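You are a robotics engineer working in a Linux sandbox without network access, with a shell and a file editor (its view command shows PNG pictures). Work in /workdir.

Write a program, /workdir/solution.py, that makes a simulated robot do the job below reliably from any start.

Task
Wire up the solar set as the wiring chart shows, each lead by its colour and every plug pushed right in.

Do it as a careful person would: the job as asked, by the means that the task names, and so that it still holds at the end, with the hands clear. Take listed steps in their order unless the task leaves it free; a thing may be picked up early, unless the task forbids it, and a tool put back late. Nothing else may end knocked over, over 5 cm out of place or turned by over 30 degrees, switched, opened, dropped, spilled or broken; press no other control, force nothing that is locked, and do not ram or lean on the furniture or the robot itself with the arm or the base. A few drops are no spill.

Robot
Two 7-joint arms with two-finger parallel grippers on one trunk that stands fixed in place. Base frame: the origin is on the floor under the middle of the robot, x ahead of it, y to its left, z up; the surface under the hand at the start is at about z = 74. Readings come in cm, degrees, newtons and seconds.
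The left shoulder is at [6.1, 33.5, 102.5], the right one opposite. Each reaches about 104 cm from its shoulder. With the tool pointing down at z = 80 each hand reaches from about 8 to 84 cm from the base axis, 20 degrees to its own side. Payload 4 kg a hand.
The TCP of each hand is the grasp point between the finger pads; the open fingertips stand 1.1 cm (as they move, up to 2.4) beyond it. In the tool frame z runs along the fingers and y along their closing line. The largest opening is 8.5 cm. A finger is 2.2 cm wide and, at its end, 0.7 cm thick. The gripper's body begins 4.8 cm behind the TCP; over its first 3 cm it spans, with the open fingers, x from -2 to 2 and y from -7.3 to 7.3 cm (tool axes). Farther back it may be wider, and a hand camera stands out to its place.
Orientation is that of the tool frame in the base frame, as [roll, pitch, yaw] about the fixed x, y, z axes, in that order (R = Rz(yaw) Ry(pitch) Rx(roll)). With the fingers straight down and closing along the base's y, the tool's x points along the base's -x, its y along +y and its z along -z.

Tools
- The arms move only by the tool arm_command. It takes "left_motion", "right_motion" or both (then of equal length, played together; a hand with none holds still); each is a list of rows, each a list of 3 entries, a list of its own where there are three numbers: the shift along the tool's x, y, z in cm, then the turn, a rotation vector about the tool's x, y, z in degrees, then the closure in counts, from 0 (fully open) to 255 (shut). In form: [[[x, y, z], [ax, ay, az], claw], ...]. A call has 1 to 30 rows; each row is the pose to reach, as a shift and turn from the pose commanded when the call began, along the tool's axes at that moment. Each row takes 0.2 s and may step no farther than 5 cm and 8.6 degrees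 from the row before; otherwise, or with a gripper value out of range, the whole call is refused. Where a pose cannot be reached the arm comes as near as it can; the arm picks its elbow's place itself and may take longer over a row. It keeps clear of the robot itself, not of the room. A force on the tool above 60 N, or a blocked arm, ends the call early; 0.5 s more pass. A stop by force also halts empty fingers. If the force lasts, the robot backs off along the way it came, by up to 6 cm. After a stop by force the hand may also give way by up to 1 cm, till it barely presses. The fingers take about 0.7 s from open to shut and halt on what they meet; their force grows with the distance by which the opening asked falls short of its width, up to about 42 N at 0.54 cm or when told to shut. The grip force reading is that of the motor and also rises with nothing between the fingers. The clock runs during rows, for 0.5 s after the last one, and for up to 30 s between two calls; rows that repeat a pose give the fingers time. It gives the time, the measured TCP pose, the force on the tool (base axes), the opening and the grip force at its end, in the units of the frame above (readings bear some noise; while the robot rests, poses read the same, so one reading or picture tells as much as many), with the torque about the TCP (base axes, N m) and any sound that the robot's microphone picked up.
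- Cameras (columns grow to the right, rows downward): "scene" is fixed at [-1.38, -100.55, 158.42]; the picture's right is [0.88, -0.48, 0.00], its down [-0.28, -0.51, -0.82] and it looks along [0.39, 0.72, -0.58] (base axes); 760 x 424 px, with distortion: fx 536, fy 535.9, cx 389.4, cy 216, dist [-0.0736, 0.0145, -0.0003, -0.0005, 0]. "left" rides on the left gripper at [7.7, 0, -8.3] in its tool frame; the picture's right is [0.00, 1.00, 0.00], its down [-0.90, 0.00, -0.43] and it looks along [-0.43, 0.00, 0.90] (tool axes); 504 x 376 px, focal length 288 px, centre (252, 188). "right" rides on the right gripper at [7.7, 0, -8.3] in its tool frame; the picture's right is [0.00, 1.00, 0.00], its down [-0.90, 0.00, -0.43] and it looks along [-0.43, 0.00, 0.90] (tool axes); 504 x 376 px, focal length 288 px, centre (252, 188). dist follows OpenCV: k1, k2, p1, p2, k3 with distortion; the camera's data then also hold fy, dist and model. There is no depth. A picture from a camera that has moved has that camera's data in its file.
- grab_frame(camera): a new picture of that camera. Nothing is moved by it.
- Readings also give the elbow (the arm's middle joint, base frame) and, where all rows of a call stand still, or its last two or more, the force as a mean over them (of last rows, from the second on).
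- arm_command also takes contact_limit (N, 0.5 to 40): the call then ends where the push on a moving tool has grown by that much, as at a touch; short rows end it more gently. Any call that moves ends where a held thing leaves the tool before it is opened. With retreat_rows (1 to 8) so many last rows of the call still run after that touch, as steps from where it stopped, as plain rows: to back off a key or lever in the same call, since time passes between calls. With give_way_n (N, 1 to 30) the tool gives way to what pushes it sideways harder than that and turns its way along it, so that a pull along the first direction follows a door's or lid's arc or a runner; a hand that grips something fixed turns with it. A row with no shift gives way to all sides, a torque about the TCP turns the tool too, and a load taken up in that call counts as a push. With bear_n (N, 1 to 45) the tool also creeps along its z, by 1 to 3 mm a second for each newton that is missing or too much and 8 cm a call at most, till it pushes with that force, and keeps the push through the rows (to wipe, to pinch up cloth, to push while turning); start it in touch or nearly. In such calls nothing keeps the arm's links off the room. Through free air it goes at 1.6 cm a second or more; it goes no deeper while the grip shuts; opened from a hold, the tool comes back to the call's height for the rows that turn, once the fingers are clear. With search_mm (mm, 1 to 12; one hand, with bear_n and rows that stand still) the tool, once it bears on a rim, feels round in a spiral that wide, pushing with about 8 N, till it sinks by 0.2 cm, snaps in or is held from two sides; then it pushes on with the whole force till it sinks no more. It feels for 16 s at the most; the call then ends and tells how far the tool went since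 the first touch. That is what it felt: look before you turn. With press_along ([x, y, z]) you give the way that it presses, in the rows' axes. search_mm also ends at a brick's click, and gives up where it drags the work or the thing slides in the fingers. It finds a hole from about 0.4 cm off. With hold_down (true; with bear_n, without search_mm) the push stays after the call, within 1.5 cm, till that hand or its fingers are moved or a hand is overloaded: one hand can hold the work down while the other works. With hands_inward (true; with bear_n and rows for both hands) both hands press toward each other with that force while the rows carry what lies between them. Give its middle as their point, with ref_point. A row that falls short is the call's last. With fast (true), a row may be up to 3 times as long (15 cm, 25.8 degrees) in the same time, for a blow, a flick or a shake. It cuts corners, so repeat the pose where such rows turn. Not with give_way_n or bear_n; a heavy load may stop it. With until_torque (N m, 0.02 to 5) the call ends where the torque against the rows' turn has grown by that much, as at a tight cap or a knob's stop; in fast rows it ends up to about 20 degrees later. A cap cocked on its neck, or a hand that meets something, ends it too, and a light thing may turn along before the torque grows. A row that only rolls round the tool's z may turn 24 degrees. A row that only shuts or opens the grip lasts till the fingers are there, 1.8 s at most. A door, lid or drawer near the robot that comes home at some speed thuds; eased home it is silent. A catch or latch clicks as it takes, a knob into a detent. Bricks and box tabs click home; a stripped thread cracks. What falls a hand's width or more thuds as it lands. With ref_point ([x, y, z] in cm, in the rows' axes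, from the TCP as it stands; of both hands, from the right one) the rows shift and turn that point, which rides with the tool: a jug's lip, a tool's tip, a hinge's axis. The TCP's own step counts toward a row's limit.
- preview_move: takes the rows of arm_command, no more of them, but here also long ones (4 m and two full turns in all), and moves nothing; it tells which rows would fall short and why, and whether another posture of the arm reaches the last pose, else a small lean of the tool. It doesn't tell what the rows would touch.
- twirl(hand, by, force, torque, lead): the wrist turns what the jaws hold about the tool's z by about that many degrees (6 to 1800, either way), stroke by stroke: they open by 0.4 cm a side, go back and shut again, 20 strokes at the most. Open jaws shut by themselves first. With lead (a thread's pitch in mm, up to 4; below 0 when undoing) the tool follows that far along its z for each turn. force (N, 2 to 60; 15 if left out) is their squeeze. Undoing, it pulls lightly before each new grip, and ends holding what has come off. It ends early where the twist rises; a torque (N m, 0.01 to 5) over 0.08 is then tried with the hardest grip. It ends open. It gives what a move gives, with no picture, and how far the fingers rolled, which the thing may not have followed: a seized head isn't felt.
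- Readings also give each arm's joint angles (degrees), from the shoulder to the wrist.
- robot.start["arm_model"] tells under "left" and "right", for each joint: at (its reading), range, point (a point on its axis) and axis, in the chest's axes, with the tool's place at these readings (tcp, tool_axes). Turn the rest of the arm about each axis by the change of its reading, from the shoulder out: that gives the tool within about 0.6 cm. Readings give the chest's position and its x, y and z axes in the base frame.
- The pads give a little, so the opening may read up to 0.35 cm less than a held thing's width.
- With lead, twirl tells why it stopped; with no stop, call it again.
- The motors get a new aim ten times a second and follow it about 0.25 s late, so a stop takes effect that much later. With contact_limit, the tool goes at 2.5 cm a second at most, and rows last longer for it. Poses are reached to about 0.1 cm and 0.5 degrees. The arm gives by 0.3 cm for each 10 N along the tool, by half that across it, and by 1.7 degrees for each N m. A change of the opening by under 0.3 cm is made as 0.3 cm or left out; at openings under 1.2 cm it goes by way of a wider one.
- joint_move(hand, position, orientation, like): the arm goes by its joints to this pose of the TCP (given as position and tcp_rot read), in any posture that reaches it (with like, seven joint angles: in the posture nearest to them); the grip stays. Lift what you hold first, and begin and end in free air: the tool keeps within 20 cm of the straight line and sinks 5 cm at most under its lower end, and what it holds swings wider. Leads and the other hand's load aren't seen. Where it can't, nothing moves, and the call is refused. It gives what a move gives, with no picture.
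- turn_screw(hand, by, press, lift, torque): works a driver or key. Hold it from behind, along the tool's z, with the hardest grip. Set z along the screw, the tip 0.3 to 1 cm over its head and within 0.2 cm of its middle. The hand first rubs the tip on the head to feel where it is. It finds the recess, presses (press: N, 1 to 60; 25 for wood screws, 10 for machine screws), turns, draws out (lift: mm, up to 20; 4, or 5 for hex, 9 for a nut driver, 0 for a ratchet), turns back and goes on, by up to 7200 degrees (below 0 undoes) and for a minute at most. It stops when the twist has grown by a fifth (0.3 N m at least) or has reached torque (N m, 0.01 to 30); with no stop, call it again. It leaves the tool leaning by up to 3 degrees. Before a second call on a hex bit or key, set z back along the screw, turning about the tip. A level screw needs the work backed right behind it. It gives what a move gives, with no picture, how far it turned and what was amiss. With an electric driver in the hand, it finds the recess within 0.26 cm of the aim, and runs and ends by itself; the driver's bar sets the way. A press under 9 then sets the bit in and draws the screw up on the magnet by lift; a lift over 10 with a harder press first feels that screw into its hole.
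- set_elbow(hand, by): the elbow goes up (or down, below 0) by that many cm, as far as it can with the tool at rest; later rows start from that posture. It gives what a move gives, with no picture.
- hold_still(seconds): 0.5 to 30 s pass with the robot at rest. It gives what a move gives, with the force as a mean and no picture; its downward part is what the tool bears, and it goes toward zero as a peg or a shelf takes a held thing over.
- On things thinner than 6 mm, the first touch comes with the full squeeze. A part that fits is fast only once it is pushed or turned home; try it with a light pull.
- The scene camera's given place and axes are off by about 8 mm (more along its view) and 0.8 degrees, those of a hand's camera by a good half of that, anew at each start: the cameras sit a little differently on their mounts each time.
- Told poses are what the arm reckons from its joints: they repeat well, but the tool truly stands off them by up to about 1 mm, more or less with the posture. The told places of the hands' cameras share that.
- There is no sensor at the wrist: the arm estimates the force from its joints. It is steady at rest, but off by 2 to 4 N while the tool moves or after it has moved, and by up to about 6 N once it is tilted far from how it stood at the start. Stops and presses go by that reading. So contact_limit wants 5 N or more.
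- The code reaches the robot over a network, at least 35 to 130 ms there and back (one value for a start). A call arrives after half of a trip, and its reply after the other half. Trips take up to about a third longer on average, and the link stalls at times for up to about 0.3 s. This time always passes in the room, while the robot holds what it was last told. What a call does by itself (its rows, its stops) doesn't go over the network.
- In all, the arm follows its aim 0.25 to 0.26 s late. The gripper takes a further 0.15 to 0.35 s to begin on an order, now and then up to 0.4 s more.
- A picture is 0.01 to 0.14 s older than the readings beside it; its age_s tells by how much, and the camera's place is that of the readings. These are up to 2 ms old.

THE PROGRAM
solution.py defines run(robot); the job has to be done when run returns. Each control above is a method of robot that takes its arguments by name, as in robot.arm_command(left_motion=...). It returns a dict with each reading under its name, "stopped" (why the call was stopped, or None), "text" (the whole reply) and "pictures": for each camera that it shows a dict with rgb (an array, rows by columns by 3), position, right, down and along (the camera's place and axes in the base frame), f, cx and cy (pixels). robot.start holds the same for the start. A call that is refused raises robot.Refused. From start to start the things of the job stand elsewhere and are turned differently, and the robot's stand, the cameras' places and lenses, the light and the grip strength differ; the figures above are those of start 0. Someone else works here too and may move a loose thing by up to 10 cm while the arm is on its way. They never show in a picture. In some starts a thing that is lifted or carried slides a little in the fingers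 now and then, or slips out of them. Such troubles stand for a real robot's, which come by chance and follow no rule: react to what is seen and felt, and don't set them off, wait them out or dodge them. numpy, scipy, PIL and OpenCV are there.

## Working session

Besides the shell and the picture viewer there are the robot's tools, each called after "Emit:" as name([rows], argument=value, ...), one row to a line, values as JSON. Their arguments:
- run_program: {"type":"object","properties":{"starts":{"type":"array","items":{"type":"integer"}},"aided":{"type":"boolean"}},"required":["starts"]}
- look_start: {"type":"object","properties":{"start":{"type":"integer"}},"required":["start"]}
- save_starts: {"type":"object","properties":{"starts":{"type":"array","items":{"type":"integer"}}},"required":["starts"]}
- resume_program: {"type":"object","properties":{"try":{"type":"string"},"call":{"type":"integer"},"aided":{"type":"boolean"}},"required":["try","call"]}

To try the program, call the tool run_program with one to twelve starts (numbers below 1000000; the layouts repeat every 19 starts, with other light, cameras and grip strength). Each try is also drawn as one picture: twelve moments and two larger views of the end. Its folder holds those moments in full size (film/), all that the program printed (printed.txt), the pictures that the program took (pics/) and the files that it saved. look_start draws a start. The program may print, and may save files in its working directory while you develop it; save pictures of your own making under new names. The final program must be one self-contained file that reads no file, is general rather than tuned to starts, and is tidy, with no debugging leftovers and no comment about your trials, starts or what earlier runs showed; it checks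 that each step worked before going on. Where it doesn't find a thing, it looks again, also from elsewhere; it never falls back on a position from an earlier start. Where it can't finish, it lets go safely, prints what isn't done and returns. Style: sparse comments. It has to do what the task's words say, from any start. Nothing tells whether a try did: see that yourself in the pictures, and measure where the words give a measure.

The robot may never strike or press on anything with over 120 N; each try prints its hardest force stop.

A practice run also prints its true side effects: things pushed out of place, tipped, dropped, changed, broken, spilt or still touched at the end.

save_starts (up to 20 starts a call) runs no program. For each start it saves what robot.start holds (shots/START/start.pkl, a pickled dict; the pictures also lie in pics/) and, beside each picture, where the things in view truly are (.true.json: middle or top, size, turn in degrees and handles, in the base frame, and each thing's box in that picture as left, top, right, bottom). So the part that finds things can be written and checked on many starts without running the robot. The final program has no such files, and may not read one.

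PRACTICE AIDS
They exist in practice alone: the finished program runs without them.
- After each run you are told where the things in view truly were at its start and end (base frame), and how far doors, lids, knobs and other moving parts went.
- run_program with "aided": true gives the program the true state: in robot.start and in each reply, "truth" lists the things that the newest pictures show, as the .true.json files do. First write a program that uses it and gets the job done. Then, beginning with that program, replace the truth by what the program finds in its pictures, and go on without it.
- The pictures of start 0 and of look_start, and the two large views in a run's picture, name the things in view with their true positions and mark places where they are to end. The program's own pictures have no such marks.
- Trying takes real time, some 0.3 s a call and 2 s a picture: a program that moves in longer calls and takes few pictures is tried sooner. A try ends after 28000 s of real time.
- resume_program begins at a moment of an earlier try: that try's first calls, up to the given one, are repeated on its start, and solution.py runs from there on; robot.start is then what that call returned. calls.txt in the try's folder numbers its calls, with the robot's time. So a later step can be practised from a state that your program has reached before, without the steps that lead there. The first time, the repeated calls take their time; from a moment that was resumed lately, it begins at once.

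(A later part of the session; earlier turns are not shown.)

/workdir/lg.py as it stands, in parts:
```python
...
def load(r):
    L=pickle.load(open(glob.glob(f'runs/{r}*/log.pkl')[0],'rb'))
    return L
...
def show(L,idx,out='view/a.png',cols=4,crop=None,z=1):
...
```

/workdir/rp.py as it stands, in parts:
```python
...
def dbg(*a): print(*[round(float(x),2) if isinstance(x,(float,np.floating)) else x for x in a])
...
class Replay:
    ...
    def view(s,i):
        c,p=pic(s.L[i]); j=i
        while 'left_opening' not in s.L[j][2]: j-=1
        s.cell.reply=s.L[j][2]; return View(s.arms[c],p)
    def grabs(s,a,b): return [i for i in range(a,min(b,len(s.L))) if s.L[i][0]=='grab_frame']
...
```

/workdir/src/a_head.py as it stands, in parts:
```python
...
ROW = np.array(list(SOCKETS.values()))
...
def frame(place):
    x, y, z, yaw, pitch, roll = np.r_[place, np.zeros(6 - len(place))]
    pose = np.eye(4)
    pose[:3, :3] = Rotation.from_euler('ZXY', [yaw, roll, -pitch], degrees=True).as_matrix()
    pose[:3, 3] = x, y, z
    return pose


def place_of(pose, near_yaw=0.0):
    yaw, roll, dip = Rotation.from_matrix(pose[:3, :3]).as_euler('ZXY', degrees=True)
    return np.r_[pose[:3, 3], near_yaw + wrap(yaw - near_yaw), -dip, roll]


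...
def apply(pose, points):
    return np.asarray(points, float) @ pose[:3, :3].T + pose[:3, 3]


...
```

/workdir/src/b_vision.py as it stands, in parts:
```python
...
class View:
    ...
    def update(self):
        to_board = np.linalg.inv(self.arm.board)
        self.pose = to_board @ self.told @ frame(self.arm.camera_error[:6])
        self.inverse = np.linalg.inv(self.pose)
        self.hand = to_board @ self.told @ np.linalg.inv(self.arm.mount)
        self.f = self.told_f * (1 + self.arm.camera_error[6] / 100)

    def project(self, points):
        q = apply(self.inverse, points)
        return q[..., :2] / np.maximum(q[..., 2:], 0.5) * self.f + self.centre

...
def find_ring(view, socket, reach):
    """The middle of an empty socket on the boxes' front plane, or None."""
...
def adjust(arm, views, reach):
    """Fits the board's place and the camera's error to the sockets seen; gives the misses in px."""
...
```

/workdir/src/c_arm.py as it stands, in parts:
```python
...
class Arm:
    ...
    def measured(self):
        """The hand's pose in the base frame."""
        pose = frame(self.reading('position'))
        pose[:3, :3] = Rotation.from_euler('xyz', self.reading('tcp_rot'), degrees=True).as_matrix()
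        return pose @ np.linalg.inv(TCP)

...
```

```bash
cd /workdir && cat dev_shim.py build.sh rp.py lg.py sm.py t_dry.py t_cal.py; ls; ls runs
```

```text
# ---- development only
import pickle as _pickle, time as _time, traceback as _tb
class _Rec:
    def __init__(s, robot):
        s.r=robot; s.Refused=robot.Refused; s.start=robot.start; s.log=[('start',{},s.pack(robot.start))]; s.t0=_time.time()
    def pack(s, reply):
        o=dict(reply)
        o['pictures']={c:dict(p,rgb=cv2.imencode('.png',p['rgb'])[1]) for c,p in reply.get('pictures',{}).items()}
        return o
    def __getattr__(s, name):
        def call(**kw):
            try: reply=getattr(s.r,name)(**kw)
            except s.Refused as e:
                s.log.append((name,kw,{'refused':str(e)})); dbg('REFUSED',name,e); raise
            s.log.append((name,kw,s.pack(reply)))
            if reply.get('stopped'): dbg('STOPPED',reply['stopped'][:110])
            return reply
        return call
_REC=[None]
import io as _io
_OUT=_io.StringIO() if 'DRY' not in globals() else None
def dbg(*a):
    np.set_printoptions(precision=2,suppress=True,linewidth=200)
    r=_REC[0]
    print('[%d]'%(len(r.log)-1 if r else 0),*[round(float(x),2) if isinstance(x,(float,np.floating)) else ' '.join(str(x).split()) for x in a],file=_OUT,flush=True)
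_run=run
def run(robot):
    rec=_REC[0]=_Rec(robot)
    try: _run(rec)
    except Exception: print(_tb.format_exc())
    finally:
        open('dbg.txt','w').write(_OUT.getvalue()); _pickle.dump(rec.log,open('log.pkl','wb')); print('wall %.0f s, cpu %.0f s'%(_time.time()-rec.t0,_time.process_time()))
#!/bin/bash
cd /workdir
cat src/a_head.py src/b_vision.py src/c_arm.py src/d_job.py dev_shim.py > solution.py
[ -n "$1" ] && echo "$1" >> solution.py
python3 -m py_compile solution.py && wc -l solution.py
from lg import *
import re,time
DRY=1
exec(''.join(open(f'src/{n}.py').read() for n in ('a_head','b_vision','c_arm','d_job')))
def dbg(*a): print(*[round(float(x),2) if isinstance(x,(float,np.floating)) else x for x in a])
BGR={'yellow':(0,255,255),'red':(0,0,255),'blue':(255,80,0),'orange':(0,140,255),'green':(0,200,0),'white':(255,255,255),'black':(160,0,160)}
def labels(v):
    P=v.paint(); S=np.array([P[c] for c in CHART]); k=S.argmax(0); m=np.minimum(S.max(0),1)
    im=(np.array([BGR[c] for c in CHART])[k]*m[...,None]).astype(np.uint8); im[v.free==0]=(60,60,60)
    return im
class O: pass
def nums(s): return [np.array(x.split(),float) for x in re.findall(r'\[([-\d.e+ ]+)\]',s)]
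class Replay:
    def __init__(s,r):
        s.L=load(r); s.name=r; s.dbg=[]
        for l in open(glob.glob(f'runs/{r}*/dbg.txt')[0]):
            m=re.match(r'\[(\d+)\] (\w+) ?(.*)',l)
            if m: s.dbg.append((int(m[1]),m[2],m[3]))
        st=dict(s.L[0][2]); st['pictures']={c:dict(p,rgb=cv2.imdecode(p['rgb'],1)) for c,p in st['pictures'].items()}
        ro=O(); ro.start=st; s.cell=Cell(ro); s.arms={a.side:a for a in s.cell.arms}
        s.coarse=frame(nums([r for i,k,r in s.dbg if k=='board'][0])[0]+[0,0,74,0])
        for a in s.cell.arms:
            a.board=s.coarse; View(a,st['pictures'][a.side]).paint()
        for i,k,r in s.dbg:
            if k=='calibrated':
                a=s.arms[r.split()[0]]; n=nums(r); a.board=frame(n[1]); a.camera_error=n[2]
    def view(s,i):
        c,p=pic(s.L[i]); j=i
        while 'left_opening' not in s.L[j][2]: j-=1
        s.cell.reply=s.L[j][2]; return View(s.arms[c],p)
    def grabs(s,a,b): return [i for i in range(a,min(b,len(s.L))) if s.L[i][0]=='grab_frame']
    def colour(s,i): return [r.split()[0] for j,k,r in s.dbg if k=='find' and j<=i][-1]
    def truth(s,i,colour,arm):
        return [(apply(np.linalg.inv(arm.board),x['centre']),x.get('tilt_deg',x.get('tilt'))) for x in s.L[i][2].get('truth',[]) if x['name']==colour+' plug']
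def outline(v,pose,im,col=(255,255,0),parts=None):
    t=np.radians(np.arange(0,360,15))
    for part in parts or (BODY,TAIL,PIN):
        pts=np.concatenate([np.c_[np.full(24,x),r*np.cos(t),r*np.sin(t)] for x,r in part])
        cv2.polylines(im,[cv2.convexHull((v.project(apply(pose,pts))*16).astype(np.int32))],True,col,1,cv2.LINE_AA,4)
import pickle,cv2,numpy as np,sys,glob
from mont import mont
np.set_printoptions(precision=2,suppress=True,linewidth=200)
def load(r):
    L=pickle.load(open(glob.glob(f'runs/{r}*/log.pkl')[0],'rb'))
    return L
def pic(l):
    c,p=list(l[2]['pictures'].items())[0]; return c,dict(p,rgb=cv2.imdecode(p['rgb'],1))
def show(L,idx,out='view/a.png',cols=4,crop=None,z=1):
    ims=[]
    for i in idx:
        if L[i][0]!='grab_frame': continue
        c,p=pic(L[i]); im=p['rgb'][...,::-1]
        if c!='scene':
            im=im[::-1,::-1]
            if crop: im=im[crop[0]:crop[1],crop[2]:crop[3]]
        else: im=im[:376,100:604]
        im=cv2.resize(np.ascontiguousarray(im),None,fx=z,fy=z,interpolation=cv2.INTER_CUBIC); cv2.putText(im,str(i),(3,14),0,.5,(0,255,255),1); ims.append(im)
    cv2.imwrite(out,mont(ims,cols))
if __name__=='__main__':
    L=load(sys.argv[1]); show(L,eval(sys.argv[2]),**(eval('dict(%s)'%sys.argv[3]) if len(sys.argv)>3 else {}))
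import sys,glob,re,collections
for f in sorted(glob.glob(f'runs/{sys.argv[1]}*/dbg.txt'),key=lambda f:int(re.search(r'start(\d+)',f)[1])):
    out=[];pend=''
    L=open(f).read().split('\n')
    for i,l in enumerate(L):
        m=re.match(r'\[(\d+)\] (\w+) ?(.*)',l)
        if not m: continue
        n,k,r=m.groups()
        if k=='find':
            c=r.split()[0][:3].upper()
            if c!=pend: out.append('| '+c); pend=c
        if k=='plan' and r.endswith('None'): out.append('move')
        if k=='push' and not re.match(r'\[\d+\] push',L[i+1]): out.append(('ok%s'%r.split()[0] if 'True' in r else 'NOSNAP@%s(%s)'%(n,r.split('[')[1].split()[0])))
        if k in('TROUBLE','STOPPED','REFUSED'): out.append('!%s@%s'%('_'.join(r.replace('the ','').split()[-3:]) if k=='TROUBLE' else k+':'+r[:40],n))
    o=[]
    for x in out:
        if o and x[0]=='!' and o[-1].split('@')[0]==x.split('@')[0]: o[-1]+='+'
        else: o.append(x)
    print(f.split('/')[1],' '.join(o))
import pickle,sys,time
DRY=1
exec(open('solution.py').read())
class R:
    Refused=KeyError
for k in map(int,sys.argv[1:]):
    r=R(); r.start=pickle.load(open(f'shots/{k}/start.pkl','rb'))
    Arm.move=lambda *a,**k: False
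    c=Cell(r); views=[View(a,r.start['pictures'][a.side]) for a in c.arms]; c.find_board()
    for v in views: v.update()
    for col in CHART:
        pl=max([find_plugs(v,col) for v in views],key=lambda p:sum(o for _,o in p[:2]))[:2]
        if not pl: continue
        t=time.time(); P=c.plans(col,pl)
        dbg(k,col,len(P),time.time()-t,*([P[0][0],P[0][1].side,P[0][3][[0,1,3]],P[0][4],P[0][5][[0,1,3,5]],P[0][6]] if P else [[place_of(p)[[0,1,3]] for p,_ in pl]]))
from rp import *
for r in sys.argv[1:]:
    R=Replay(r)
    for i,k,t in R.dbg:
        if k!='calibrated': continue
        a=R.arms[t.split()[0]]; G=R.grabs(0,i+1)[-int(t.split()[1]):]
        a.board=R.coarse; a.camera_error=np.zeros(7); V=[R.view(g) for g in G]; out=[]
        for reach in (1.3,0.8,0.4):
            used,m=adjust(a,V,reach); out.append('%d %.2f %.2f z%.2f'%(len(m),np.percentile(m,85),m.max(),a.board[2,3]))
        dbg(r,a.side,' | '.join(out),place_of(a.board)[:4],a.camera_error)
__pycache__
ba0.py
ba1.py
base.py
base2.py
build.sh
cal0.pkl
coarse.pkl
dev_shim.py
geo.py
lg.py
mont.py
pics
rp.py
runs
shots
sm.py
solution.py
src
start0
t_board.py
t_cal.py
t_col.py
t_dry.py
t_ik.py
t_lin.py
t_near.py
t_paint.py
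t_post.py
t_room.py
view
002_start0
003_start0
004_start0
005_start0
006_start0
007_start0
008_start0
009_start0
009_start1
009_start2
009_start3
010_start0
010_start1
010_start2
010_start3
010_start4
010_start5
010_start6
010_start7
```

View /workdir/start0/pics/000_scene.png

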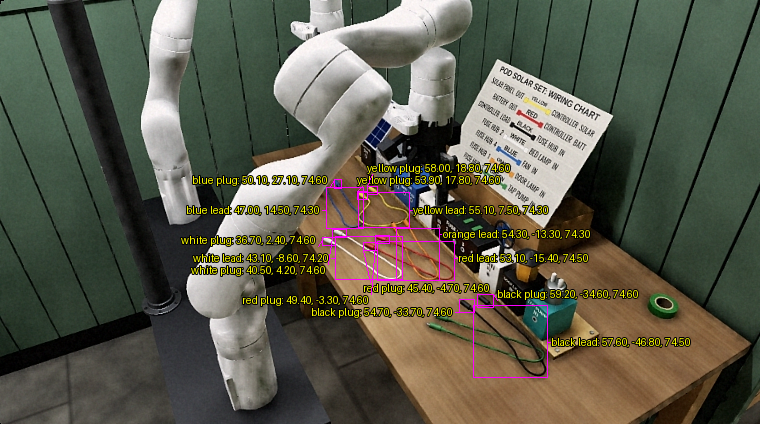

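```bash
cd /workdir && python3 sm.py 010; ls runs/010_start0 runs/010_start0/film; cat runs/010_start0/printed.txt | tail; grep calibrated runs/010_start*/dbg.txt
```

```text
010_start0 | YEL ok19 ok25 | ORA ok19 ok19 | BLA !can_be_taken@187+++ | RED ok19 ok19 | GRE ok19 ok25 | WHI !can_be_taken@359+++ | BLU ok25 ok25
010_start1 | YEL ok25 ok19 | ORA ok19 ok25 | BLA !can_be_taken@166+++ | RED !can_be_taken@199+++ | GRE ok19 ok19 | WHI !can_be_taken@348+++ | BLU ok19 ok19
010_start2 | YEL ok19 NOSNAP@69(-0.91) !missed_its_socket@74 ok19 | ORA ok25 ok19 | BLA !can_be_taken@199+++ | RED !can_be_taken@251+++ | GRE ok19 ok25 | WHI ok19 move move move | BLU ok19 !can_be_taken@493++
010_start3 | YEL !can_be_taken@37+++ | ORA !can_be_taken@81+++ | BLA !can_be_taken@125+++ | RED !can_be_taken@169+++ | GRE !can_be_taken@209+++ | WHI !can_be_taken@253+++ | BLU !can_be_taken@293+++
010_start4 | YEL ok19 ok19 | ORA !can_be_taken@109 ok19 NOSNAP@173(-0.59) | BLA !can_be_taken@191+++ | RED !can_be_taken@249+++ | GRE ok19 ok19 | WHI !can_be_taken@388+++ | BLU move ok19 ok19
010_start5 | YEL ok25 ok37 | ORA !can_be_taken@86++ ok19 | BLA !can_be_taken@174++ !where_it_was@208 | RED !can_be_taken@222+++ | GRE ok25 !can_be_taken@292 !fingers_missed_plug@308+ | WHI !can_be_taken@337+++ | BLU ok19 NOSNAP@444(-0.34)
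010_start6 | YEL !can_be_taken@37+++ | ORA !can_be_taken@111+++ | BLA !can_be_taken@160+++ | RED !can_be_taken@191+++ | GRE !can_be_taken@255+++ | WHI ok25 ok19 | BLU !can_be_taken@376+++
010_start7 | YEL !can_be_taken@37+++ | ORA !can_be_taken@111 ok25 ok19 | BLA !can_be_taken@170+++ | RED ok19 ok19 | GRE ok19 NOSNAP@283(-0.47) | WHI ok19 move move move | BLU ok19 ok19
runs/010_start0:
calls.txt
dbg.txt
film
film.png
log.pkl
pics
printed.txt
solution.py

runs/010_start0/film:
00_0s.png
01_21s.png
02_59s.png
03_85s.png
04_108s.png
05_143s.png
06_191s.png
07_242s.png
08_303s.png
09_377s.png
10_493s.png
11_585s.png
wall 947 s, cpu 21 s
runs/010_start0/dbg.txt:[24] calibrated left 7 7 92 [0.09 0.24 0.76] [61.84 31.13 74.01 0.06] [ 0.19 0.01 0.57 -0.11 0.4 0.33 -0.06]
runs/010_start0/dbg.txt:[104] calibrated right 7 7 110 [0.09 0.18 0.35] [61.88 30.95 73.98 -0.02] [-0.3 0.2 1.36 0.21 -0.36 -0.08 0.01]
runs/010_start1/dbg.txt:[24] calibrated left 7 7 84 [0.06 0.2 0.43] [71.91 30.89 74.02 -0.09] [-0.41 -0.61 0.17 0.1 -0.16 0.26 0.01]
runs/010_start1/dbg.txt:[98] calibrated right 7 7 108 [0.11 0.18 0.31] [71.89 30.85 74.02 -0.08] [ 0.19 0.17 0.05 0.05 0.31 -0.29 -0.06]
runs/010_start2/dbg.txt:[24] calibrated left 7 7 94 [0.09 0.24 0.31] [67. 25.96 74.14 0.01] [ 0.09 0.16 -0.62 0.68 0.39 -0.05 -0.1 ]
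runs/010_start2/dbg.txt:[125] calibrated right 7 7 114 [0.12 0.28 0.69] [66.88 25.96 73.99 0.03] [ 0.46 0.33 -0.58 0.18 0.01 -0.72 0.1 ]
runs/010_start3/dbg.txt:[26] calibrated right 7 7 114 [0.12 0.32 0.67] [ 86.86 -21.77 74.01 -44.99] [-0.28 0.36 -0.35 0.22 -0.01 0.09 0.05]
runs/010_start4/dbg.txt:[24] calibrated left 7 7 82 [0.09 0.25 0.69] [71.85 30.8 73.91 -0.05] [ 0.18 -0.28 0.68 0.8 -0.11 0.18 0.14]
runs/010_start4/dbg.txt:[101] calibrated right 7 7 106 [0.1 0.21 0.56] [71.9 30.91 73.99 -0.06] [ 0.29 0.44 0.59 0.12 0.31 0.45 -0.01]
runs/010_start5/dbg.txt:[24] calibrated left 7 7 92 [0.13 0.24 0.41] [71.87 36.18 74.04 0.12] [ 0.24 -0.23 0.36 -0.06 0.46 -0.16 -0.07]
runs/010_start5/dbg.txt:[125] calibrated right 7 7 84 [0.13 0.82 2.73] [71.78 36.28 73.41 0.04] [ 0.16 -0.41 0.32 -0.03 0.13 -0.11 -0.01]
runs/010_start6/dbg.txt:[24] calibrated left 7 7 104 [0.07 0.19 0.37] [71.76 46.08 73.94 0.1 ] [ 0.39 0.19 -0.56 0.1 -0.1 -0.31 0.07]
runs/010_start6/dbg.txt:[103] calibrated right 7 7 102 [0.07 0.17 0.4 ] [71.91 46.04 74.05 -0.04] [ 0.19 0.24 -0.08 0.05 -0.5 -0.31 0. ]
runs/010_start7/dbg.txt:[24] calibrated left 7 7 84 [0.14 0.23 0.4 ] [66.93 35.89 74.06 -0.03] [ 0.19 0.11 0.66 0.3 -0.04 -0.38 -0.01]
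runs/010_start7/dbg.txt:[103] calibrated right 7 7 106 [0.1 0.18 0.41] [66.86 35.94 74.16 -0. ] [ 0.3 0.27 -0.98 -0.11 -0.27 0.17 -0.18]
```

```bash
cd /workdir && cat > t_cal5.py <<'E'
from rp import *
R=Replay('010_start5')
a=R.arms['right']; G=R.grabs(0,126)[-7:]
print(G)
V=[R.view(g) for g in G]
a.board=R.arms['left'].board.copy(); 
for v,g in zip(V,G):
    v.update()
    out=[]
    for s in ROW:
        r=find_ring(v,s,1.0)
        if r is not None: out.append('%d:%.2f,%.2f'%(-s[1],*(r-s)[1:]))
    print(g,place_of(v.hand).round(1),R.L[g][2]['pictures']['right'].get('age_s'),out)
    j=g-1; print('   ',R.L[j][0],R.L[j][2]['right_joint angles'],R.L[j][2]['text'][:100])
show(R.L,G,cols=4)
E
python3 t_cal5.py
```

```text
[106, 109, 113, 116, 119, 122, 125]
106 [ -4.6 -57.6  26.8  -0.   12.   -0.1] 0.097 []
    arm_command [1.0, 37.4, -22.8, 60.2, 18.2, 73.6, 158.6] t: 130.9
left_position: [30.01, 41.91, 110.45]
left_tcp_rot: [180.0, -0.2, -134.8]
left_contact_forc
109 [ -6.7 -43.7  17.9  -0.3  35.    0. ] 0.11 ['24:0.20,-0.72', '27:0.18,-0.73', '35:0.15,-0.74', '41:0.09,-0.75', '45:0.09,-0.76', '48:0.06,-0.77', '52:0.03,-0.78', '55:-0.01,-0.79', '62:-0.06,-0.79']
    arm_command [30.4, 32.4, -2.9, 94.5, 42.9, 29.5, 113.9] t: 133.4
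left_position: [30.01, 41.91, 110.45]
left_tcp_rot: [180.0, -0.2, -134.8]
left_contact_forc
113 [ -6.8 -53.1  17.8  37.9  39.9  -0.1] 0.083 ['35:0.29,-0.76', '41:0.26,-0.78', '45:0.22,-0.78', '48:0.19,-0.79', '52:0.17,-0.79', '55:0.13,-0.79', '62:0.04,-0.79']
    arm_command [-32.7, 42.7, -58.3, 104.8, 54.7, 18.4, 164.7] t: 136.1
left_position: [30.0, 41.91, 110.45]
left_tcp_rot: [180.0, -0.2, -134.8]
left_contact_force
116 [ -9.3 -57.6  14.8  -0.2  51.8  -0. ] 0.091 ['41:0.20,-0.70', '45:0.20,-0.71', '48:0.20,-0.71', '52:0.19,-0.73', '55:0.18,-0.73', '62:0.21,-0.76', '70:0.21,-0.77']
    arm_command [49.7, 35.0, 40.1, 129.5, 4.4, -27.0, 150.0] t: 139.5
left_position: [30.01, 41.91, 110.45]
left_tcp_rot: [180.0, -0.2, -134.8]
left_contact_forc
119 [ -6.8 -71.6  17.9  -0.1  35.1   0. ] 0.108 ['52:0.30,-0.80', '55:0.26,-0.80', '62:0.21,-0.80', '70:0.13,-0.80', '78:0.08,-0.80']
    arm_command [-20.8, 26.6, -23.5, 108.4, 37.7, 14.2, 148.8] t: 142.1
left_position: [30.01, 41.91, 110.45]
left_tcp_rot: [180.0, -0.2, -134.8]
left_contact_forc
122 [ -6.6 -62.2  17.8 -38.   40.    0. ] 0.091 ['52:0.00,-0.67', '55:-0.00,-0.68', '62:0.00,-0.67', '70:0.02,-0.67', '78:0.03,-0.69']
    arm_command [39.9, 34.1, 22.3, 97.8, 39.8, 36.0, 88.9] t: 144.9
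left_position: [30.01, 41.91, 110.45]
left_tcp_rot: [180.0, -0.2, -134.8]
left_contact_forc
125 [ -5.5 -45.6  21.9 -35.2  25.3   0.1] 0.105 ['35:0.13,-0.89', '41:0.05,-0.91', '45:-0.00,-0.92', '48:-0.02,-0.92', '52:-0.06,-0.94', '55:-0.13,-0.95', '62:-0.21,-0.93']
    arm_command [35.6, 41.2, 5.5, 63.6, 21.3, 66.4, 106.0] t: 147.6
left_position: [30.01, 41.92, 110.45]
left_tcp_rot: [180.0, -0.2, -134.8]
left_contact_forc
```

```bash
cd /workdir && cat > t_cal5.py <<'E'
from rp import *
R=Replay('010_start5')
a=R.arms['right']; G=R.grabs(0,126)[-7:]
V=[R.view(g) for g in G]
a.board=R.coarse; a.camera_error=np.zeros(7)
for v in V: v.update()
print(place_of(a.board), place_of(R.arms['left'].board))
for reach in (1.3,1.3,0.8,0.4):
    for v,g in zip(V,G):
        out=[]
        for s in ROW:
            r=find_ring(v,s,reach)
            if r is not None: out.append('%d:%.2f,%.2f'%(-s[1],*(r-s)[1:]))
        print(g,out)
    used,m=adjust(a,V,reach); dbg(reach,used,len(m),np.percentile(m,[50,85,100]),place_of(a.board)[:4],a.camera_error)
E
python3 t_cal5.py
```

```text
[72.15 36.33 74.    0.   -0.    0.  ] [71.87 36.18 74.04  0.12 -0.    0.  ]
106 ['35:0.55,-1.13', '62:-0.39,-1.10']
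109 ['24:0.34,-0.51', '27:0.23,-0.51', '35:0.05,-0.51', '41:-0.12,-0.51', '45:-0.18,-0.51', '48:-0.26,-0.51', '52:-0.34,-0.52', '55:-0.42,-0.52', '62:-0.52,-0.51']
113 ['35:0.43,-0.53', '41:0.24,-0.53', '45:0.14,-0.52', '48:0.05,-0.51', '52:-0.04,-0.50', '55:-0.12,-0.49', '62:-0.29,-0.46']
116 ['41:0.29,-0.44', '45:0.20,-0.45', '48:0.12,-0.45', '52:0.04,-0.45', '55:-0.03,-0.45', '62:-0.12,-0.48', '70:-0.24,-0.48']
119 ['52:0.37,-0.54', '55:0.26,-0.53', '62:0.09,-0.52', '70:-0.10,-0.50', '78:-0.25,-0.49']
122 ['52:-0.09,-0.50', '55:-0.17,-0.50', '62:-0.30,-0.48', '70:-0.41,-0.47', '78:-0.50,-0.48']
125 ['35:0.00,-0.81', '41:-0.21,-0.81', '45:-0.32,-0.81', '48:-0.40,-0.80', '52:-0.48,-0.81', '55:-0.60,-0.81', '62:-0.74,-0.77']
1.3 7 84 [0.36 0.68 2.17] [71.73 36.18 73.63  0.09] [ 0.05 -0.31  0.12 -0.02  0.1  -0.33  0.17]
106 ['35:0.01,-0.11', '62:-0.13,-0.18']
109 ['24:-0.02,0.06', '27:-0.02,0.05', '35:-0.01,0.04', '41:-0.01,0.03', '45:0.01,0.02', '48:0.01,0.01', '52:0.01,0.00', '55:-0.00,-0.00', '62:0.01,-0.01']
113 ['35:-0.10,0.11', '41:-0.06,0.07', '45:-0.05,0.07', '48:-0.05,0.05', '52:-0.03,0.04', '55:-0.03,0.03', '62:-0.04,0.02']
116 ['41:0.06,-0.03', '45:0.07,-0.04', '48:0.07,-0.05', '52:0.08,-0.06', '55:0.08,-0.06', '62:0.13,-0.09', '70:0.17,-0.10']
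119 ['52:0.05,-0.01', '55:0.04,-0.01', '62:0.04,-0.01', '70:0.03,-0.00', '78:0.04,-0.00']
122 ['52:-0.05,0.02', '55:-0.04,0.02', '62:-0.01,0.05', '70:0.06,0.07', '78:0.13,0.07']
125 ['35:-0.00,-0.06', '41:-0.02,-0.05', '45:-0.04,-0.05', '48:-0.03,-0.04', '52:-0.03,-0.05', '55:-0.06,-0.04', '62:-0.06,-0.01']
1.3 7 84 [0.35 0.67 2.18] [71.73 36.18 73.63  0.09] [ 0.05 -0.31  0.12 -0.02  0.1  -0.33  0.18]
106 ['35:0.01,-0.11', '62:-0.13,-0.19']
109 ['24:-0.02,0.06', '27:-0.02,0.05', '35:-0.01,0.04', '41:-0.01,0.03', '45:0.01,0.02', '48:0.01,0.01', '52:0.01,0.00', '55:-0.00,-0.00', '62:0.01,-0.01']
113 ['35:-0.10,0.11', '41:-0.06,0.07', '45:-0.05,0.07', '48:-0.05,0.05', '52:-0.03,0.04', '55:-0.03,0.03', '62:-0.04,0.02']
116 ['41:0.06,-0.03', '45:0.06,-0.04', '48:0.07,-0.05', '52:0.08,-0.06', '55:0.08,-0.06', '62:0.13,-0.09', '70:0.17,-0.10']
119 ['52:0.05,-0.01', '55:0.04,-0.01', '62:0.04,-0.01', '70:0.03,-0.00', '78:0.04,-0.00']
122 ['52:-0.05,0.02', '55:-0.04,0.02', '62:-0.01,0.05', '70:0.06,0.07', '78:0.13,0.07']
125 ['35:-0.00,-0.06', '41:-0.02,-0.05', '45:-0.04,-0.05', '48:-0.03,-0.04', '52:-0.03,-0.05', '55:-0.06,-0.04', '62:-0.06,-0.01']
0.8 7 84 [0.32 0.69 2.3 ] [71.74 36.19 73.6   0.08] [ 0.06 -0.34  0.16 -0.01  0.11 -0.33  0.11]
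106 ['35:0.02,-0.14', '62:-0.13,-0.21']
109 ['24:-0.02,0.06', '27:-0.02,0.04', '35:-0.01,0.03', '41:-0.01,0.02', '45:0.01,0.01', '48:0.01,0.01', '52:0.01,-0.00', '55:0.00,-0.00', '62:0.02,-0.01']
113 ['35:-0.09,0.10', '41:-0.05,0.06', '45:-0.05,0.06', '48:-0.04,0.04', '52:-0.03,0.04', '55:-0.02,0.03', '62:-0.03,0.01']
116 ['41:0.05,-0.03', '45:0.06,-0.04', '48:0.07,-0.04', '52:0.08,-0.05', '55:0.08,-0.05', '62:0.14,-0.09', '70:0.18,-0.09']
119 ['52:0.05,-0.01', '55:0.04,-0.01', '62:0.04,-0.01', '70:0.03,-0.00', '78:0.05,-0.00']
122 ['52:-0.06,0.03', '55:-0.05,0.03', '62:-0.00,0.06', '70:0.07,0.08', '78:0.14,0.08']
125 ['35:-0.00,-0.05', '41:-0.02,-0.05', '45:-0.04,-0.05', '48:-0.02,-0.04', '52:-0.02,-0.05', '55:-0.05,-0.04', '62:-0.05,-0.01']
0.4 7 84 [0.13 0.82 2.73] [71.78 36.28 73.41  0.04] [ 0.16 -0.41  0.32 -0.03  0.13 -0.11 -0.01]
```

View /workdir/view/a.png

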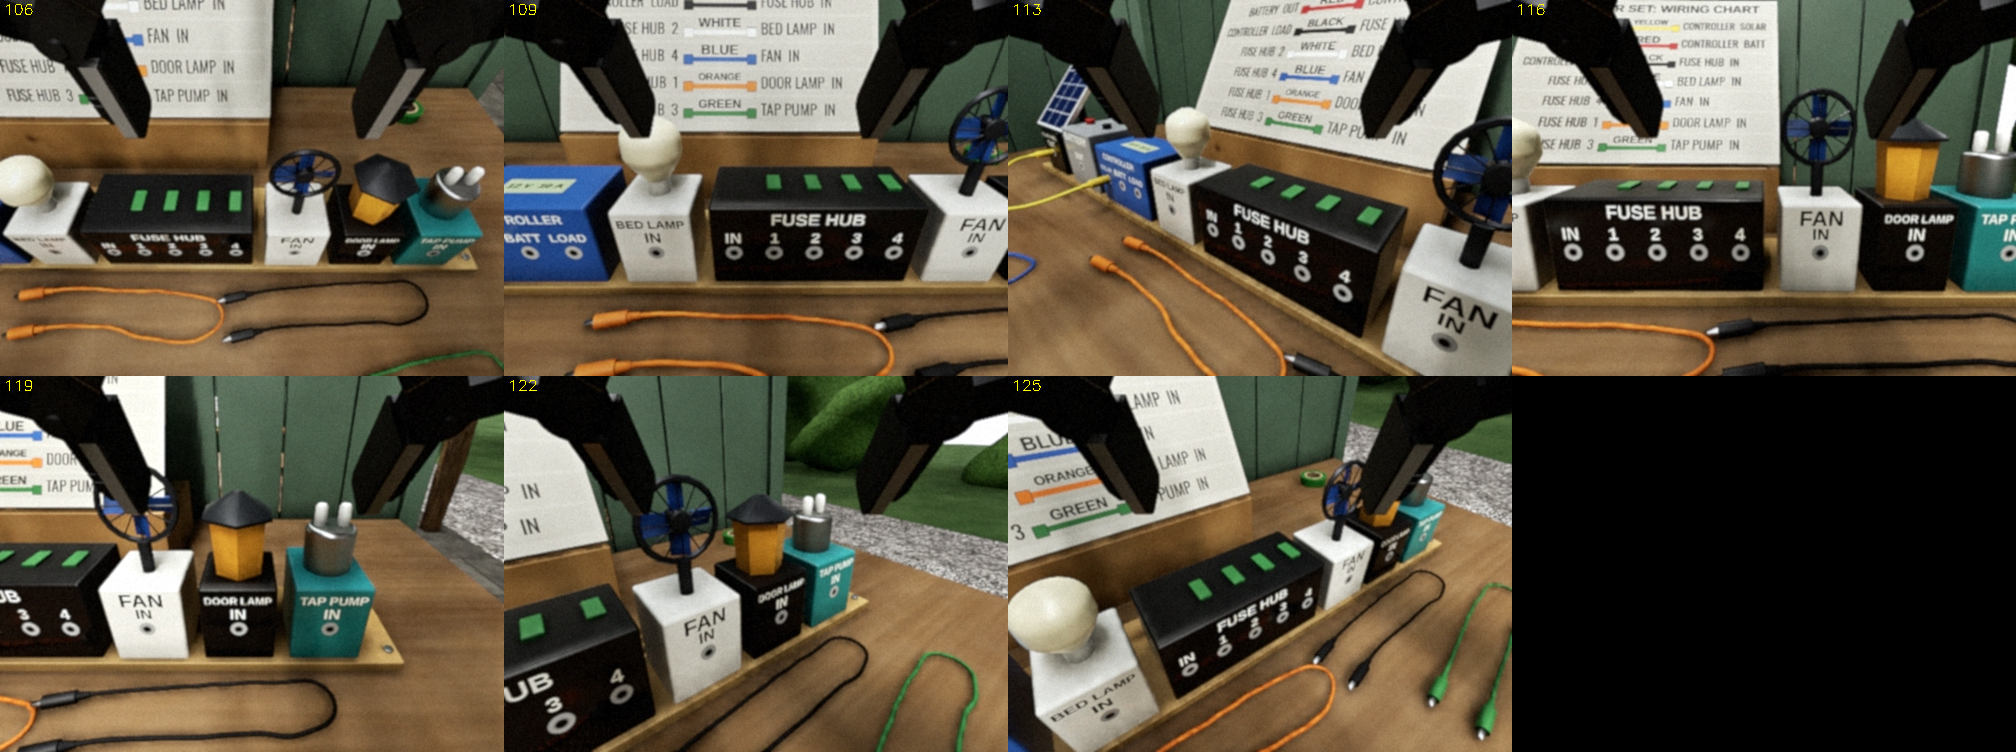

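```bash
cd /workdir && cat > t_cal5.py <<'E'
from rp import *
R=Replay('010_start5')
a=R.arms['right']; G=R.grabs(0,126)[-7:]
V=[R.view(g) for g in G]
seen=[]
for v in V:
    rings=[(s,find_ring(v,s,0.6)) for s in ROW]
    rings=np.array([p for p in rings if p[1] is not None])
    if len(rings)>=2: seen.append((v,rings[:,0],v.project(rings[:,1])))
def misses(state,S):
    a.board,a.camera_error=frame(state[:4]),state[4:]
    for v in V: v.update()
    return np.concatenate([(v.project(s)-p).ravel() for v,s,p in S]+[state[4:]/[1.5,1.5,2.5,1.5,1.5,1.5,0.6],[(state[2]-74)/0.3]])
for drop in range(-1,len(seen)):
    S=[s for i,s in enumerate(seen) if i!=drop]
    f=optimize.least_squares(misses,np.r_[72,36,74,0,np.zeros(7)],args=(S,))
    m=np.abs(misses(f.x,S)[:-8]); print(drop,f.nfev,f.status,np.percentile(m,[50,85,100]),f.x)
for g in G:
    p=R.L[g][2]; q=R.L[g-1][2]
    v=R.view(g); a.cell.reply=q
    print(g,place_of(np.linalg.inv(a.measured())@v.told@np.linalg.inv(a.mount)),p['pictures']['right']['f'])
E
python3 t_cal5.py
```

```text
-1 6 3 [0.37 0.67 1.9 ] [71.73 36.17 73.68  0.1   0.04 -0.23  0.09 -0.03  0.1  -0.27  0.2 ]
0 5 2 [0.34 0.63 1.85] [71.73 36.18 73.64  0.11  0.08 -0.23  0.1  -0.06  0.17 -0.19  0.25]
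1 6 2 [0.45 0.78 1.79] [71.65 36.17 73.68  0.18  0.02 -0.21  0.09 -0.04  0.07 -0.24  0.23]
2 5 2 [0.34 0.58 1.63] [71.64 36.13 73.68  0.11 -0.09 -0.21  0.03 -0.03 -0.01 -0.19  0.19]
3 6 3 [0.18 0.43 0.86] [71.76 36.15 73.96  0.06  0.06  0.03  0.04 -0.03  0.14 -0.19 -0.08]
4 6 2 [0.34 0.86 1.83] [71.67 36.18 73.65  0.18  0.03 -0.24  0.1  -0.06  0.03 -0.26  0.19]
5 4 2 [0.26 0.65 2.11] [71.79 36.25 73.64  0.05  0.06 -0.2   0.24  0.01  0.03 -0.15 -0.11]
6 5 2 [0.37 0.83 1.75] [71.83 36.14 73.69  0.03  0.02 -0.2   0.09 -0.    0.17 -0.25  0.25]
106 [ 0.03  0.04  0.02 -0.09  0.01 -0.  ] 287.8
109 [ 0.02  0.    0.03 -0.07 -0.03 -0.  ] 287.8
113 [ 0.02  0.01  0.04 -0.12  0.02  0.05] 287.8
116 [ 0.    0.02  0.03 -0.06  0.    0.05] 287.8
119 [ 0.01  0.07  0.03 -0.06 -0.02  0.  ] 287.8
122 [ 0.01  0.02 -0.01 -0.02  0.01  0.02] 287.8
125 [ 0.    0.01 -0.01 -0.07 -0.02 -0.03] 287.8
```

```bash
cd /workdir && python3 - <<'E'
import pickle
for k in range(19):
    s=pickle.load(open(f'shots/{k}/start.pkl','rb'))
    print(k,[(c,{a:b for a,b in p.items() if a not in('rgb','position','right','down','along','age_s')},p['rgb'].shape[:2]) for c,p in s['pictures'].items() if c!='scene'])
E
```

```text
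0 [('right', {'f': 287.8, 'cx': 252.0, 'cy': 188.0}, (376, 504)), ('left', {'f': 287.8, 'cx': 252.0, 'cy': 188.0}, (376, 504))]
1 [('right', {'f': 287.8, 'cx': 252.0, 'cy': 188.0}, (376, 504)), ('left', {'f': 287.8, 'cx': 252.0, 'cy': 188.0}, (376, 504))]
2 [('right', {'f': 287.8, 'cx': 252.0, 'cy': 188.0}, (376, 504)), ('left', {'f': 287.8, 'cx': 252.0, 'cy': 188.0}, (376, 504))]
3 [('right', {'f': 287.8, 'cx': 252.0, 'cy': 188.0}, (376, 504)), ('left', {'f': 287.8, 'cx': 252.0, 'cy': 188.0}, (376, 504))]
4 [('right', {'f': 287.8, 'cx': 252.0, 'cy': 188.0}, (376, 504)), ('left', {'f': 287.8, 'cx': 252.0, 'cy': 188.0}, (376, 504))]
5 [('right', {'f': 287.8, 'cx': 252.0, 'cy': 188.0}, (376, 504)), ('left', {'f': 287.8, 'cx': 252.0, 'cy': 188.0}, (376, 504))]
6 [('right', {'f': 287.8, 'cx': 252.0, 'cy': 188.0}, (376, 504)), ('left', {'f': 287.8, 'cx': 252.0, 'cy': 188.0}, (376, 504))]
7 [('right', {'f': 287.8, 'cx': 252.0, 'cy': 188.0}, (376, 504)), ('left', {'f': 287.8, 'cx': 252.0, 'cy': 188.0}, (376, 504))]
8 [('right', {'f': 287.8, 'cx': 252.0, 'cy': 188.0}, (376, 504)), ('left', {'f': 287.8, 'cx': 252.0, 'cy': 188.0}, (376, 504))]
9 [('right', {'f': 287.8, 'cx': 252.0, 'cy': 188.0}, (376, 504)), ('left', {'f': 287.8, 'cx': 252.0, 'cy': 188.0}, (376, 504))]
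10 [('right', {'f': 287.8, 'cx': 252.0, 'cy': 188.0}, (376, 504)), ('left', {'f': 287.8, 'cx': 252.0, 'cy': 188.0}, (376, 504))]
11 [('right', {'f': 287.8, 'cx': 252.0, 'cy': 188.0}, (376, 504)), ('left', {'f': 287.8, 'cx': 252.0, 'cy': 188.0}, (376, 504))]
12 [('right', {'f': 287.8, 'cx': 252.0, 'cy': 188.0}, (376, 504)), ('left', {'f': 287.8, 'cx': 252.0, 'cy': 188.0}, (376, 504))]
13 [('right', {'f': 287.8, 'cx': 252.0, 'cy': 188.0}, (376, 504)), ('left', {'f': 287.8, 'cx': 252.0, 'cy': 188.0}, (376, 504))]
14 [('right', {'f': 287.8, 'cx': 252.0, 'cy': 188.0}, (376, 504)), ('left', {'f': 287.8, 'cx': 252.0, 'cy': 188.0}, (376, 504))]
15 [('right', {'f': 287.8, 'cx': 252.0, 'cy': 188.0}, (376, 504)), ('left', {'f': 287.8, 'cx': 252.0, 'cy': 188.0}, (376, 504))]
16 [('right', {'f': 287.8, 'cx': 252.0, 'cy': 188.0}, (376, 504)), ('left', {'f': 287.8, 'cx': 252.0, 'cy': 188.0}, (376, 504))]
17 [('right', {'f': 287.8, 'cx': 252.0, 'cy': 188.0}, (376, 504)), ('left', {'f': 287.8, 'cx': 252.0, 'cy': 188.0}, (376, 504))]
18 [('right', {'f': 287.8, 'cx': 252.0, 'cy': 188.0}, (376, 504)), ('left', {'f': 287.8, 'cx': 252.0, 'cy': 188.0}, (376, 504))]
```

```bash
cd /workdir && cat > t_cal5.py <<'E'
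from rp import *
def chain(a,q):
    pose=frame(a.robot.start['chest position'])
    for at,now,point,axis in zip(a.model['at'],q,a.model['point'],np.array(a.model['axis'])):
        t=np.eye(4); t[:3,:3]=Rotation.from_rotvec(axis*(now-at),degrees=True).as_matrix(); t[:3,3]=point-apply(t,point); pose=pose@t
    return pose
for r in sys.argv[1:]:
  R=Replay(r)
  for i,k,t in R.dbg:
    if k!='calibrated': continue
    a=R.arms[t.split()[0]]; G=R.grabs(0,i+1)[-int(t.split()[1]):]
    V=[R.view(g) for g in G]; Q=[np.array(R.L[g-1][2][a.side+'_joint angles']) for g in G]; T=[v.told.copy() for v in V]
    seen=[]
    for v in V:
        rings=[(s,find_ring(v,s,0.6)) for s in ROW]
        rings=np.array([p for p in rings if p[1] is not None])
        if len(rings)>=2: seen.append((v,rings[:,0],v.project(rings[:,1])))
    def misses(state,sj):
        a.board,a.camera_error=frame(state[:4]),state[4:11]
        for v,q,t in zip(V,Q,T):
            v.told=chain(a,q+state[11:]*sj)@np.linalg.inv(chain(a,q))@t; v.update()
        return np.concatenate([(v.project(s)-p).ravel()/0.15 for v,s,p in seen]+[state[4:11]/[.5,.5,.8,.5,.5,.5,0.2],state[11:],[(state[2]-74)/0.1]])
    b=place_of(a.board)[:4]
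    for sj in (0,0.05,0.3):
        f=optimize.least_squares(misses,np.r_[b,np.zeros(14)],args=(sj,))
        m=np.abs(misses(f.x,sj)[:-15])*.15; print(r,a.side,sj,np.percentile(m,[50,85,100]),f.x[:4],f.x[4:11],f.x[11:]*sj)
E
python3 t_cal5.py 010_start5 010_start2 010_start3 010_start7
```

```text
010_start5 left 0 [0.15 0.23 0.41] [71.87 36.18 74.04  0.11] [ 0.24 -0.22  0.37 -0.06  0.47 -0.17 -0.13] [0. 0. 0. 0. 0. 0. 0.]
010_start5 left 0.05 [0.07 0.15 0.35] [71.84 36.08 74.03  0.07] [ 0.15 -0.16  0.31 -0.    0.39 -0.07  0.04] [ 0.    0.02 -0.05  0.01 -0.02 -0.    0.  ]
010_start5 left 0.3 [0.08 0.15 0.35] [71.84 36.07 74.03  0.07] [ 0.14 -0.16  0.3  -0.07  0.35 -0.07  0.04] [-0.    0.03 -0.06  0.01 -0.02  0.    0.08]
010_start5 right 0 [0.36 0.67 2.  ] [71.72 36.18 73.61  0.11] [ 0.04 -0.3   0.06 -0.03  0.09 -0.31  0.46] [0. 0. 0. 0. 0. 0. 0.]
010_start5 right 0.05 [0.08 0.25 0.49] [71.78 36.09 74.07  0.07] [ 0.05  0.25 -0.   -0.23  0.13 -0.08 -0.21] [ 0.    0.05  0.11  0.   -0.15 -0.08  0.01]
010_start5 right 0.3 [0.08 0.24 0.47] [71.78 36.09 74.08  0.06] [ 0.06  0.27 -0.   -0.09  0.19 -0.07 -0.23] [-0.    0.06  0.11 -0.   -0.15 -0.08  0.16]
010_start2 left 0 [0.08 0.22 0.33] [67.   25.96 74.16  0.01] [ 0.1   0.17 -0.6   0.68  0.39 -0.04 -0.2 ] [0. 0. 0. 0. 0. 0. 0.]
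010_start2 left 0.05 [0.05 0.11 0.21] [66.87 26.03 74.05  0.07] [ 0.14  0.14 -0.64  0.53  0.38 -0.01 -0.08] [ 0.    0.06 -0.04  0.02  0.06  0.04  0.01]
010_start2 left 0.3 [0.05 0.12 0.21] [66.87 26.03 74.04  0.07] [ 0.11  0.14 -0.65  0.31  0.28 -0.   -0.08] [-0.    0.07 -0.05  0.02  0.06  0.05  0.24]
010_start2 right 0 [0.13 0.29 0.61] [66.89 25.96 73.97  0.02] [ 0.45  0.32 -0.61  0.19  0.   -0.72  0.29] [0. 0. 0. 0. 0. 0. 0.]
010_start2 right 0.05 [0.06 0.14 0.19] [66.82 25.95 73.99  0.04] [ 0.36  0.3  -0.58  0.29 -0.04 -0.71  0.13] [ 0.   -0.05 -0.06  0.08  0.05  0.   -0.  ]
010_start2 right 0.3 [0.06 0.14 0.19] [66.8  25.96 74.    0.05] [ 0.35  0.3  -0.58  0.23 -0.06 -0.71  0.13] [ 0.   -0.07 -0.07  0.09  0.05 -0.   -0.08]
010_start3 right 0 [0.15 0.32 0.52] [ 86.86 -21.75  73.99 -44.97] [-0.28  0.37 -0.36  0.2  -0.02  0.13  0.15] [0. 0. 0. 0. 0. 0. 0.]
010_start3 right 0.05 [0.06 0.12 0.25] [ 86.85 -21.77  74.   -44.97] [-0.25  0.3  -0.33  0.17  0.04 -0.    0.03] [ 0.   -0.08 -0.    0.03  0.   -0.03 -0.01]
010_start3 right 0.3 [0.06 0.11 0.25] [ 86.84 -21.78  74.   -44.97] [-0.27  0.3  -0.33  0.06 -0.02 -0.01  0.03] [-0.   -0.08 -0.    0.03  0.   -0.03 -0.13]
010_start7 left 0 [0.13 0.23 0.38] [66.93 35.89 74.07 -0.03] [ 0.2   0.12  0.65  0.3  -0.03 -0.37  0.  ] [0. 0. 0. 0. 0. 0. 0.]
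010_start7 left 0.05 [0.09 0.17 0.23] [66.87 35.94 74.05  0.02] [ 0.23  0.16  0.6   0.22 -0.02 -0.35  0.08] [ 0.    0.06 -0.01 -0.01  0.02  0.05  0.  ]
010_start7 left 0.3 [0.09 0.17 0.23] [66.87 35.94 74.05  0.02] [ 0.23  0.17  0.6   0.21 -0.02 -0.34  0.08] [ 0.    0.06 -0.01 -0.02  0.02  0.05  0.  ]
010_start7 right 0 [0.1  0.17 0.39] [66.86 35.94 74.16 -0.  ] [ 0.3   0.28 -0.96 -0.11 -0.26  0.19 -0.29] [0. 0. 0. 0. 0. 0. 0.]
010_start7 right 0.05 [0.05 0.1  0.19] [66.94 35.88 74.04 -0.07] [ 0.22  0.15 -0.94 -0.02 -0.29  0.18 -0.07] [-0.   -0.06  0.05  0.03  0.03 -0.07  0.  ]
010_start7 right 0.3 [0.05 0.1  0.19] [66.95 35.88 74.03 -0.08] [ 0.21  0.14 -0.94  0.02 -0.27  0.18 -0.04] [-0.   -0.07  0.05  0.04  0.03 -0.07  0.04]
```

```bash
cd /workdir && python3 - <<'E'
from rp import *
R=Replay('010_start0')
a=R.arms['left']; print({k:np.round(v,2).tolist() for k,v in a.model.items()})
n=0
for i,l in enumerate(R.L):
    if l[0]=='preview_move' and 'fall short' in l[2].get('text',''):
        n+=1
        if n%9==0: print(i,l[2]['text'][:600]); print({k:v for k,v in l[2].items() if k not in('text','pictures')})
E
```

```text
Traceback (most recent call last):
  File "<stdin>", line 3, in <module>
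numpy._core._exceptions._UFuncOutputCastingError: Cannot cast ufunc 'multiply' output from dtype('float64') to dtype('bool') with casting rule 'same_kind'
```

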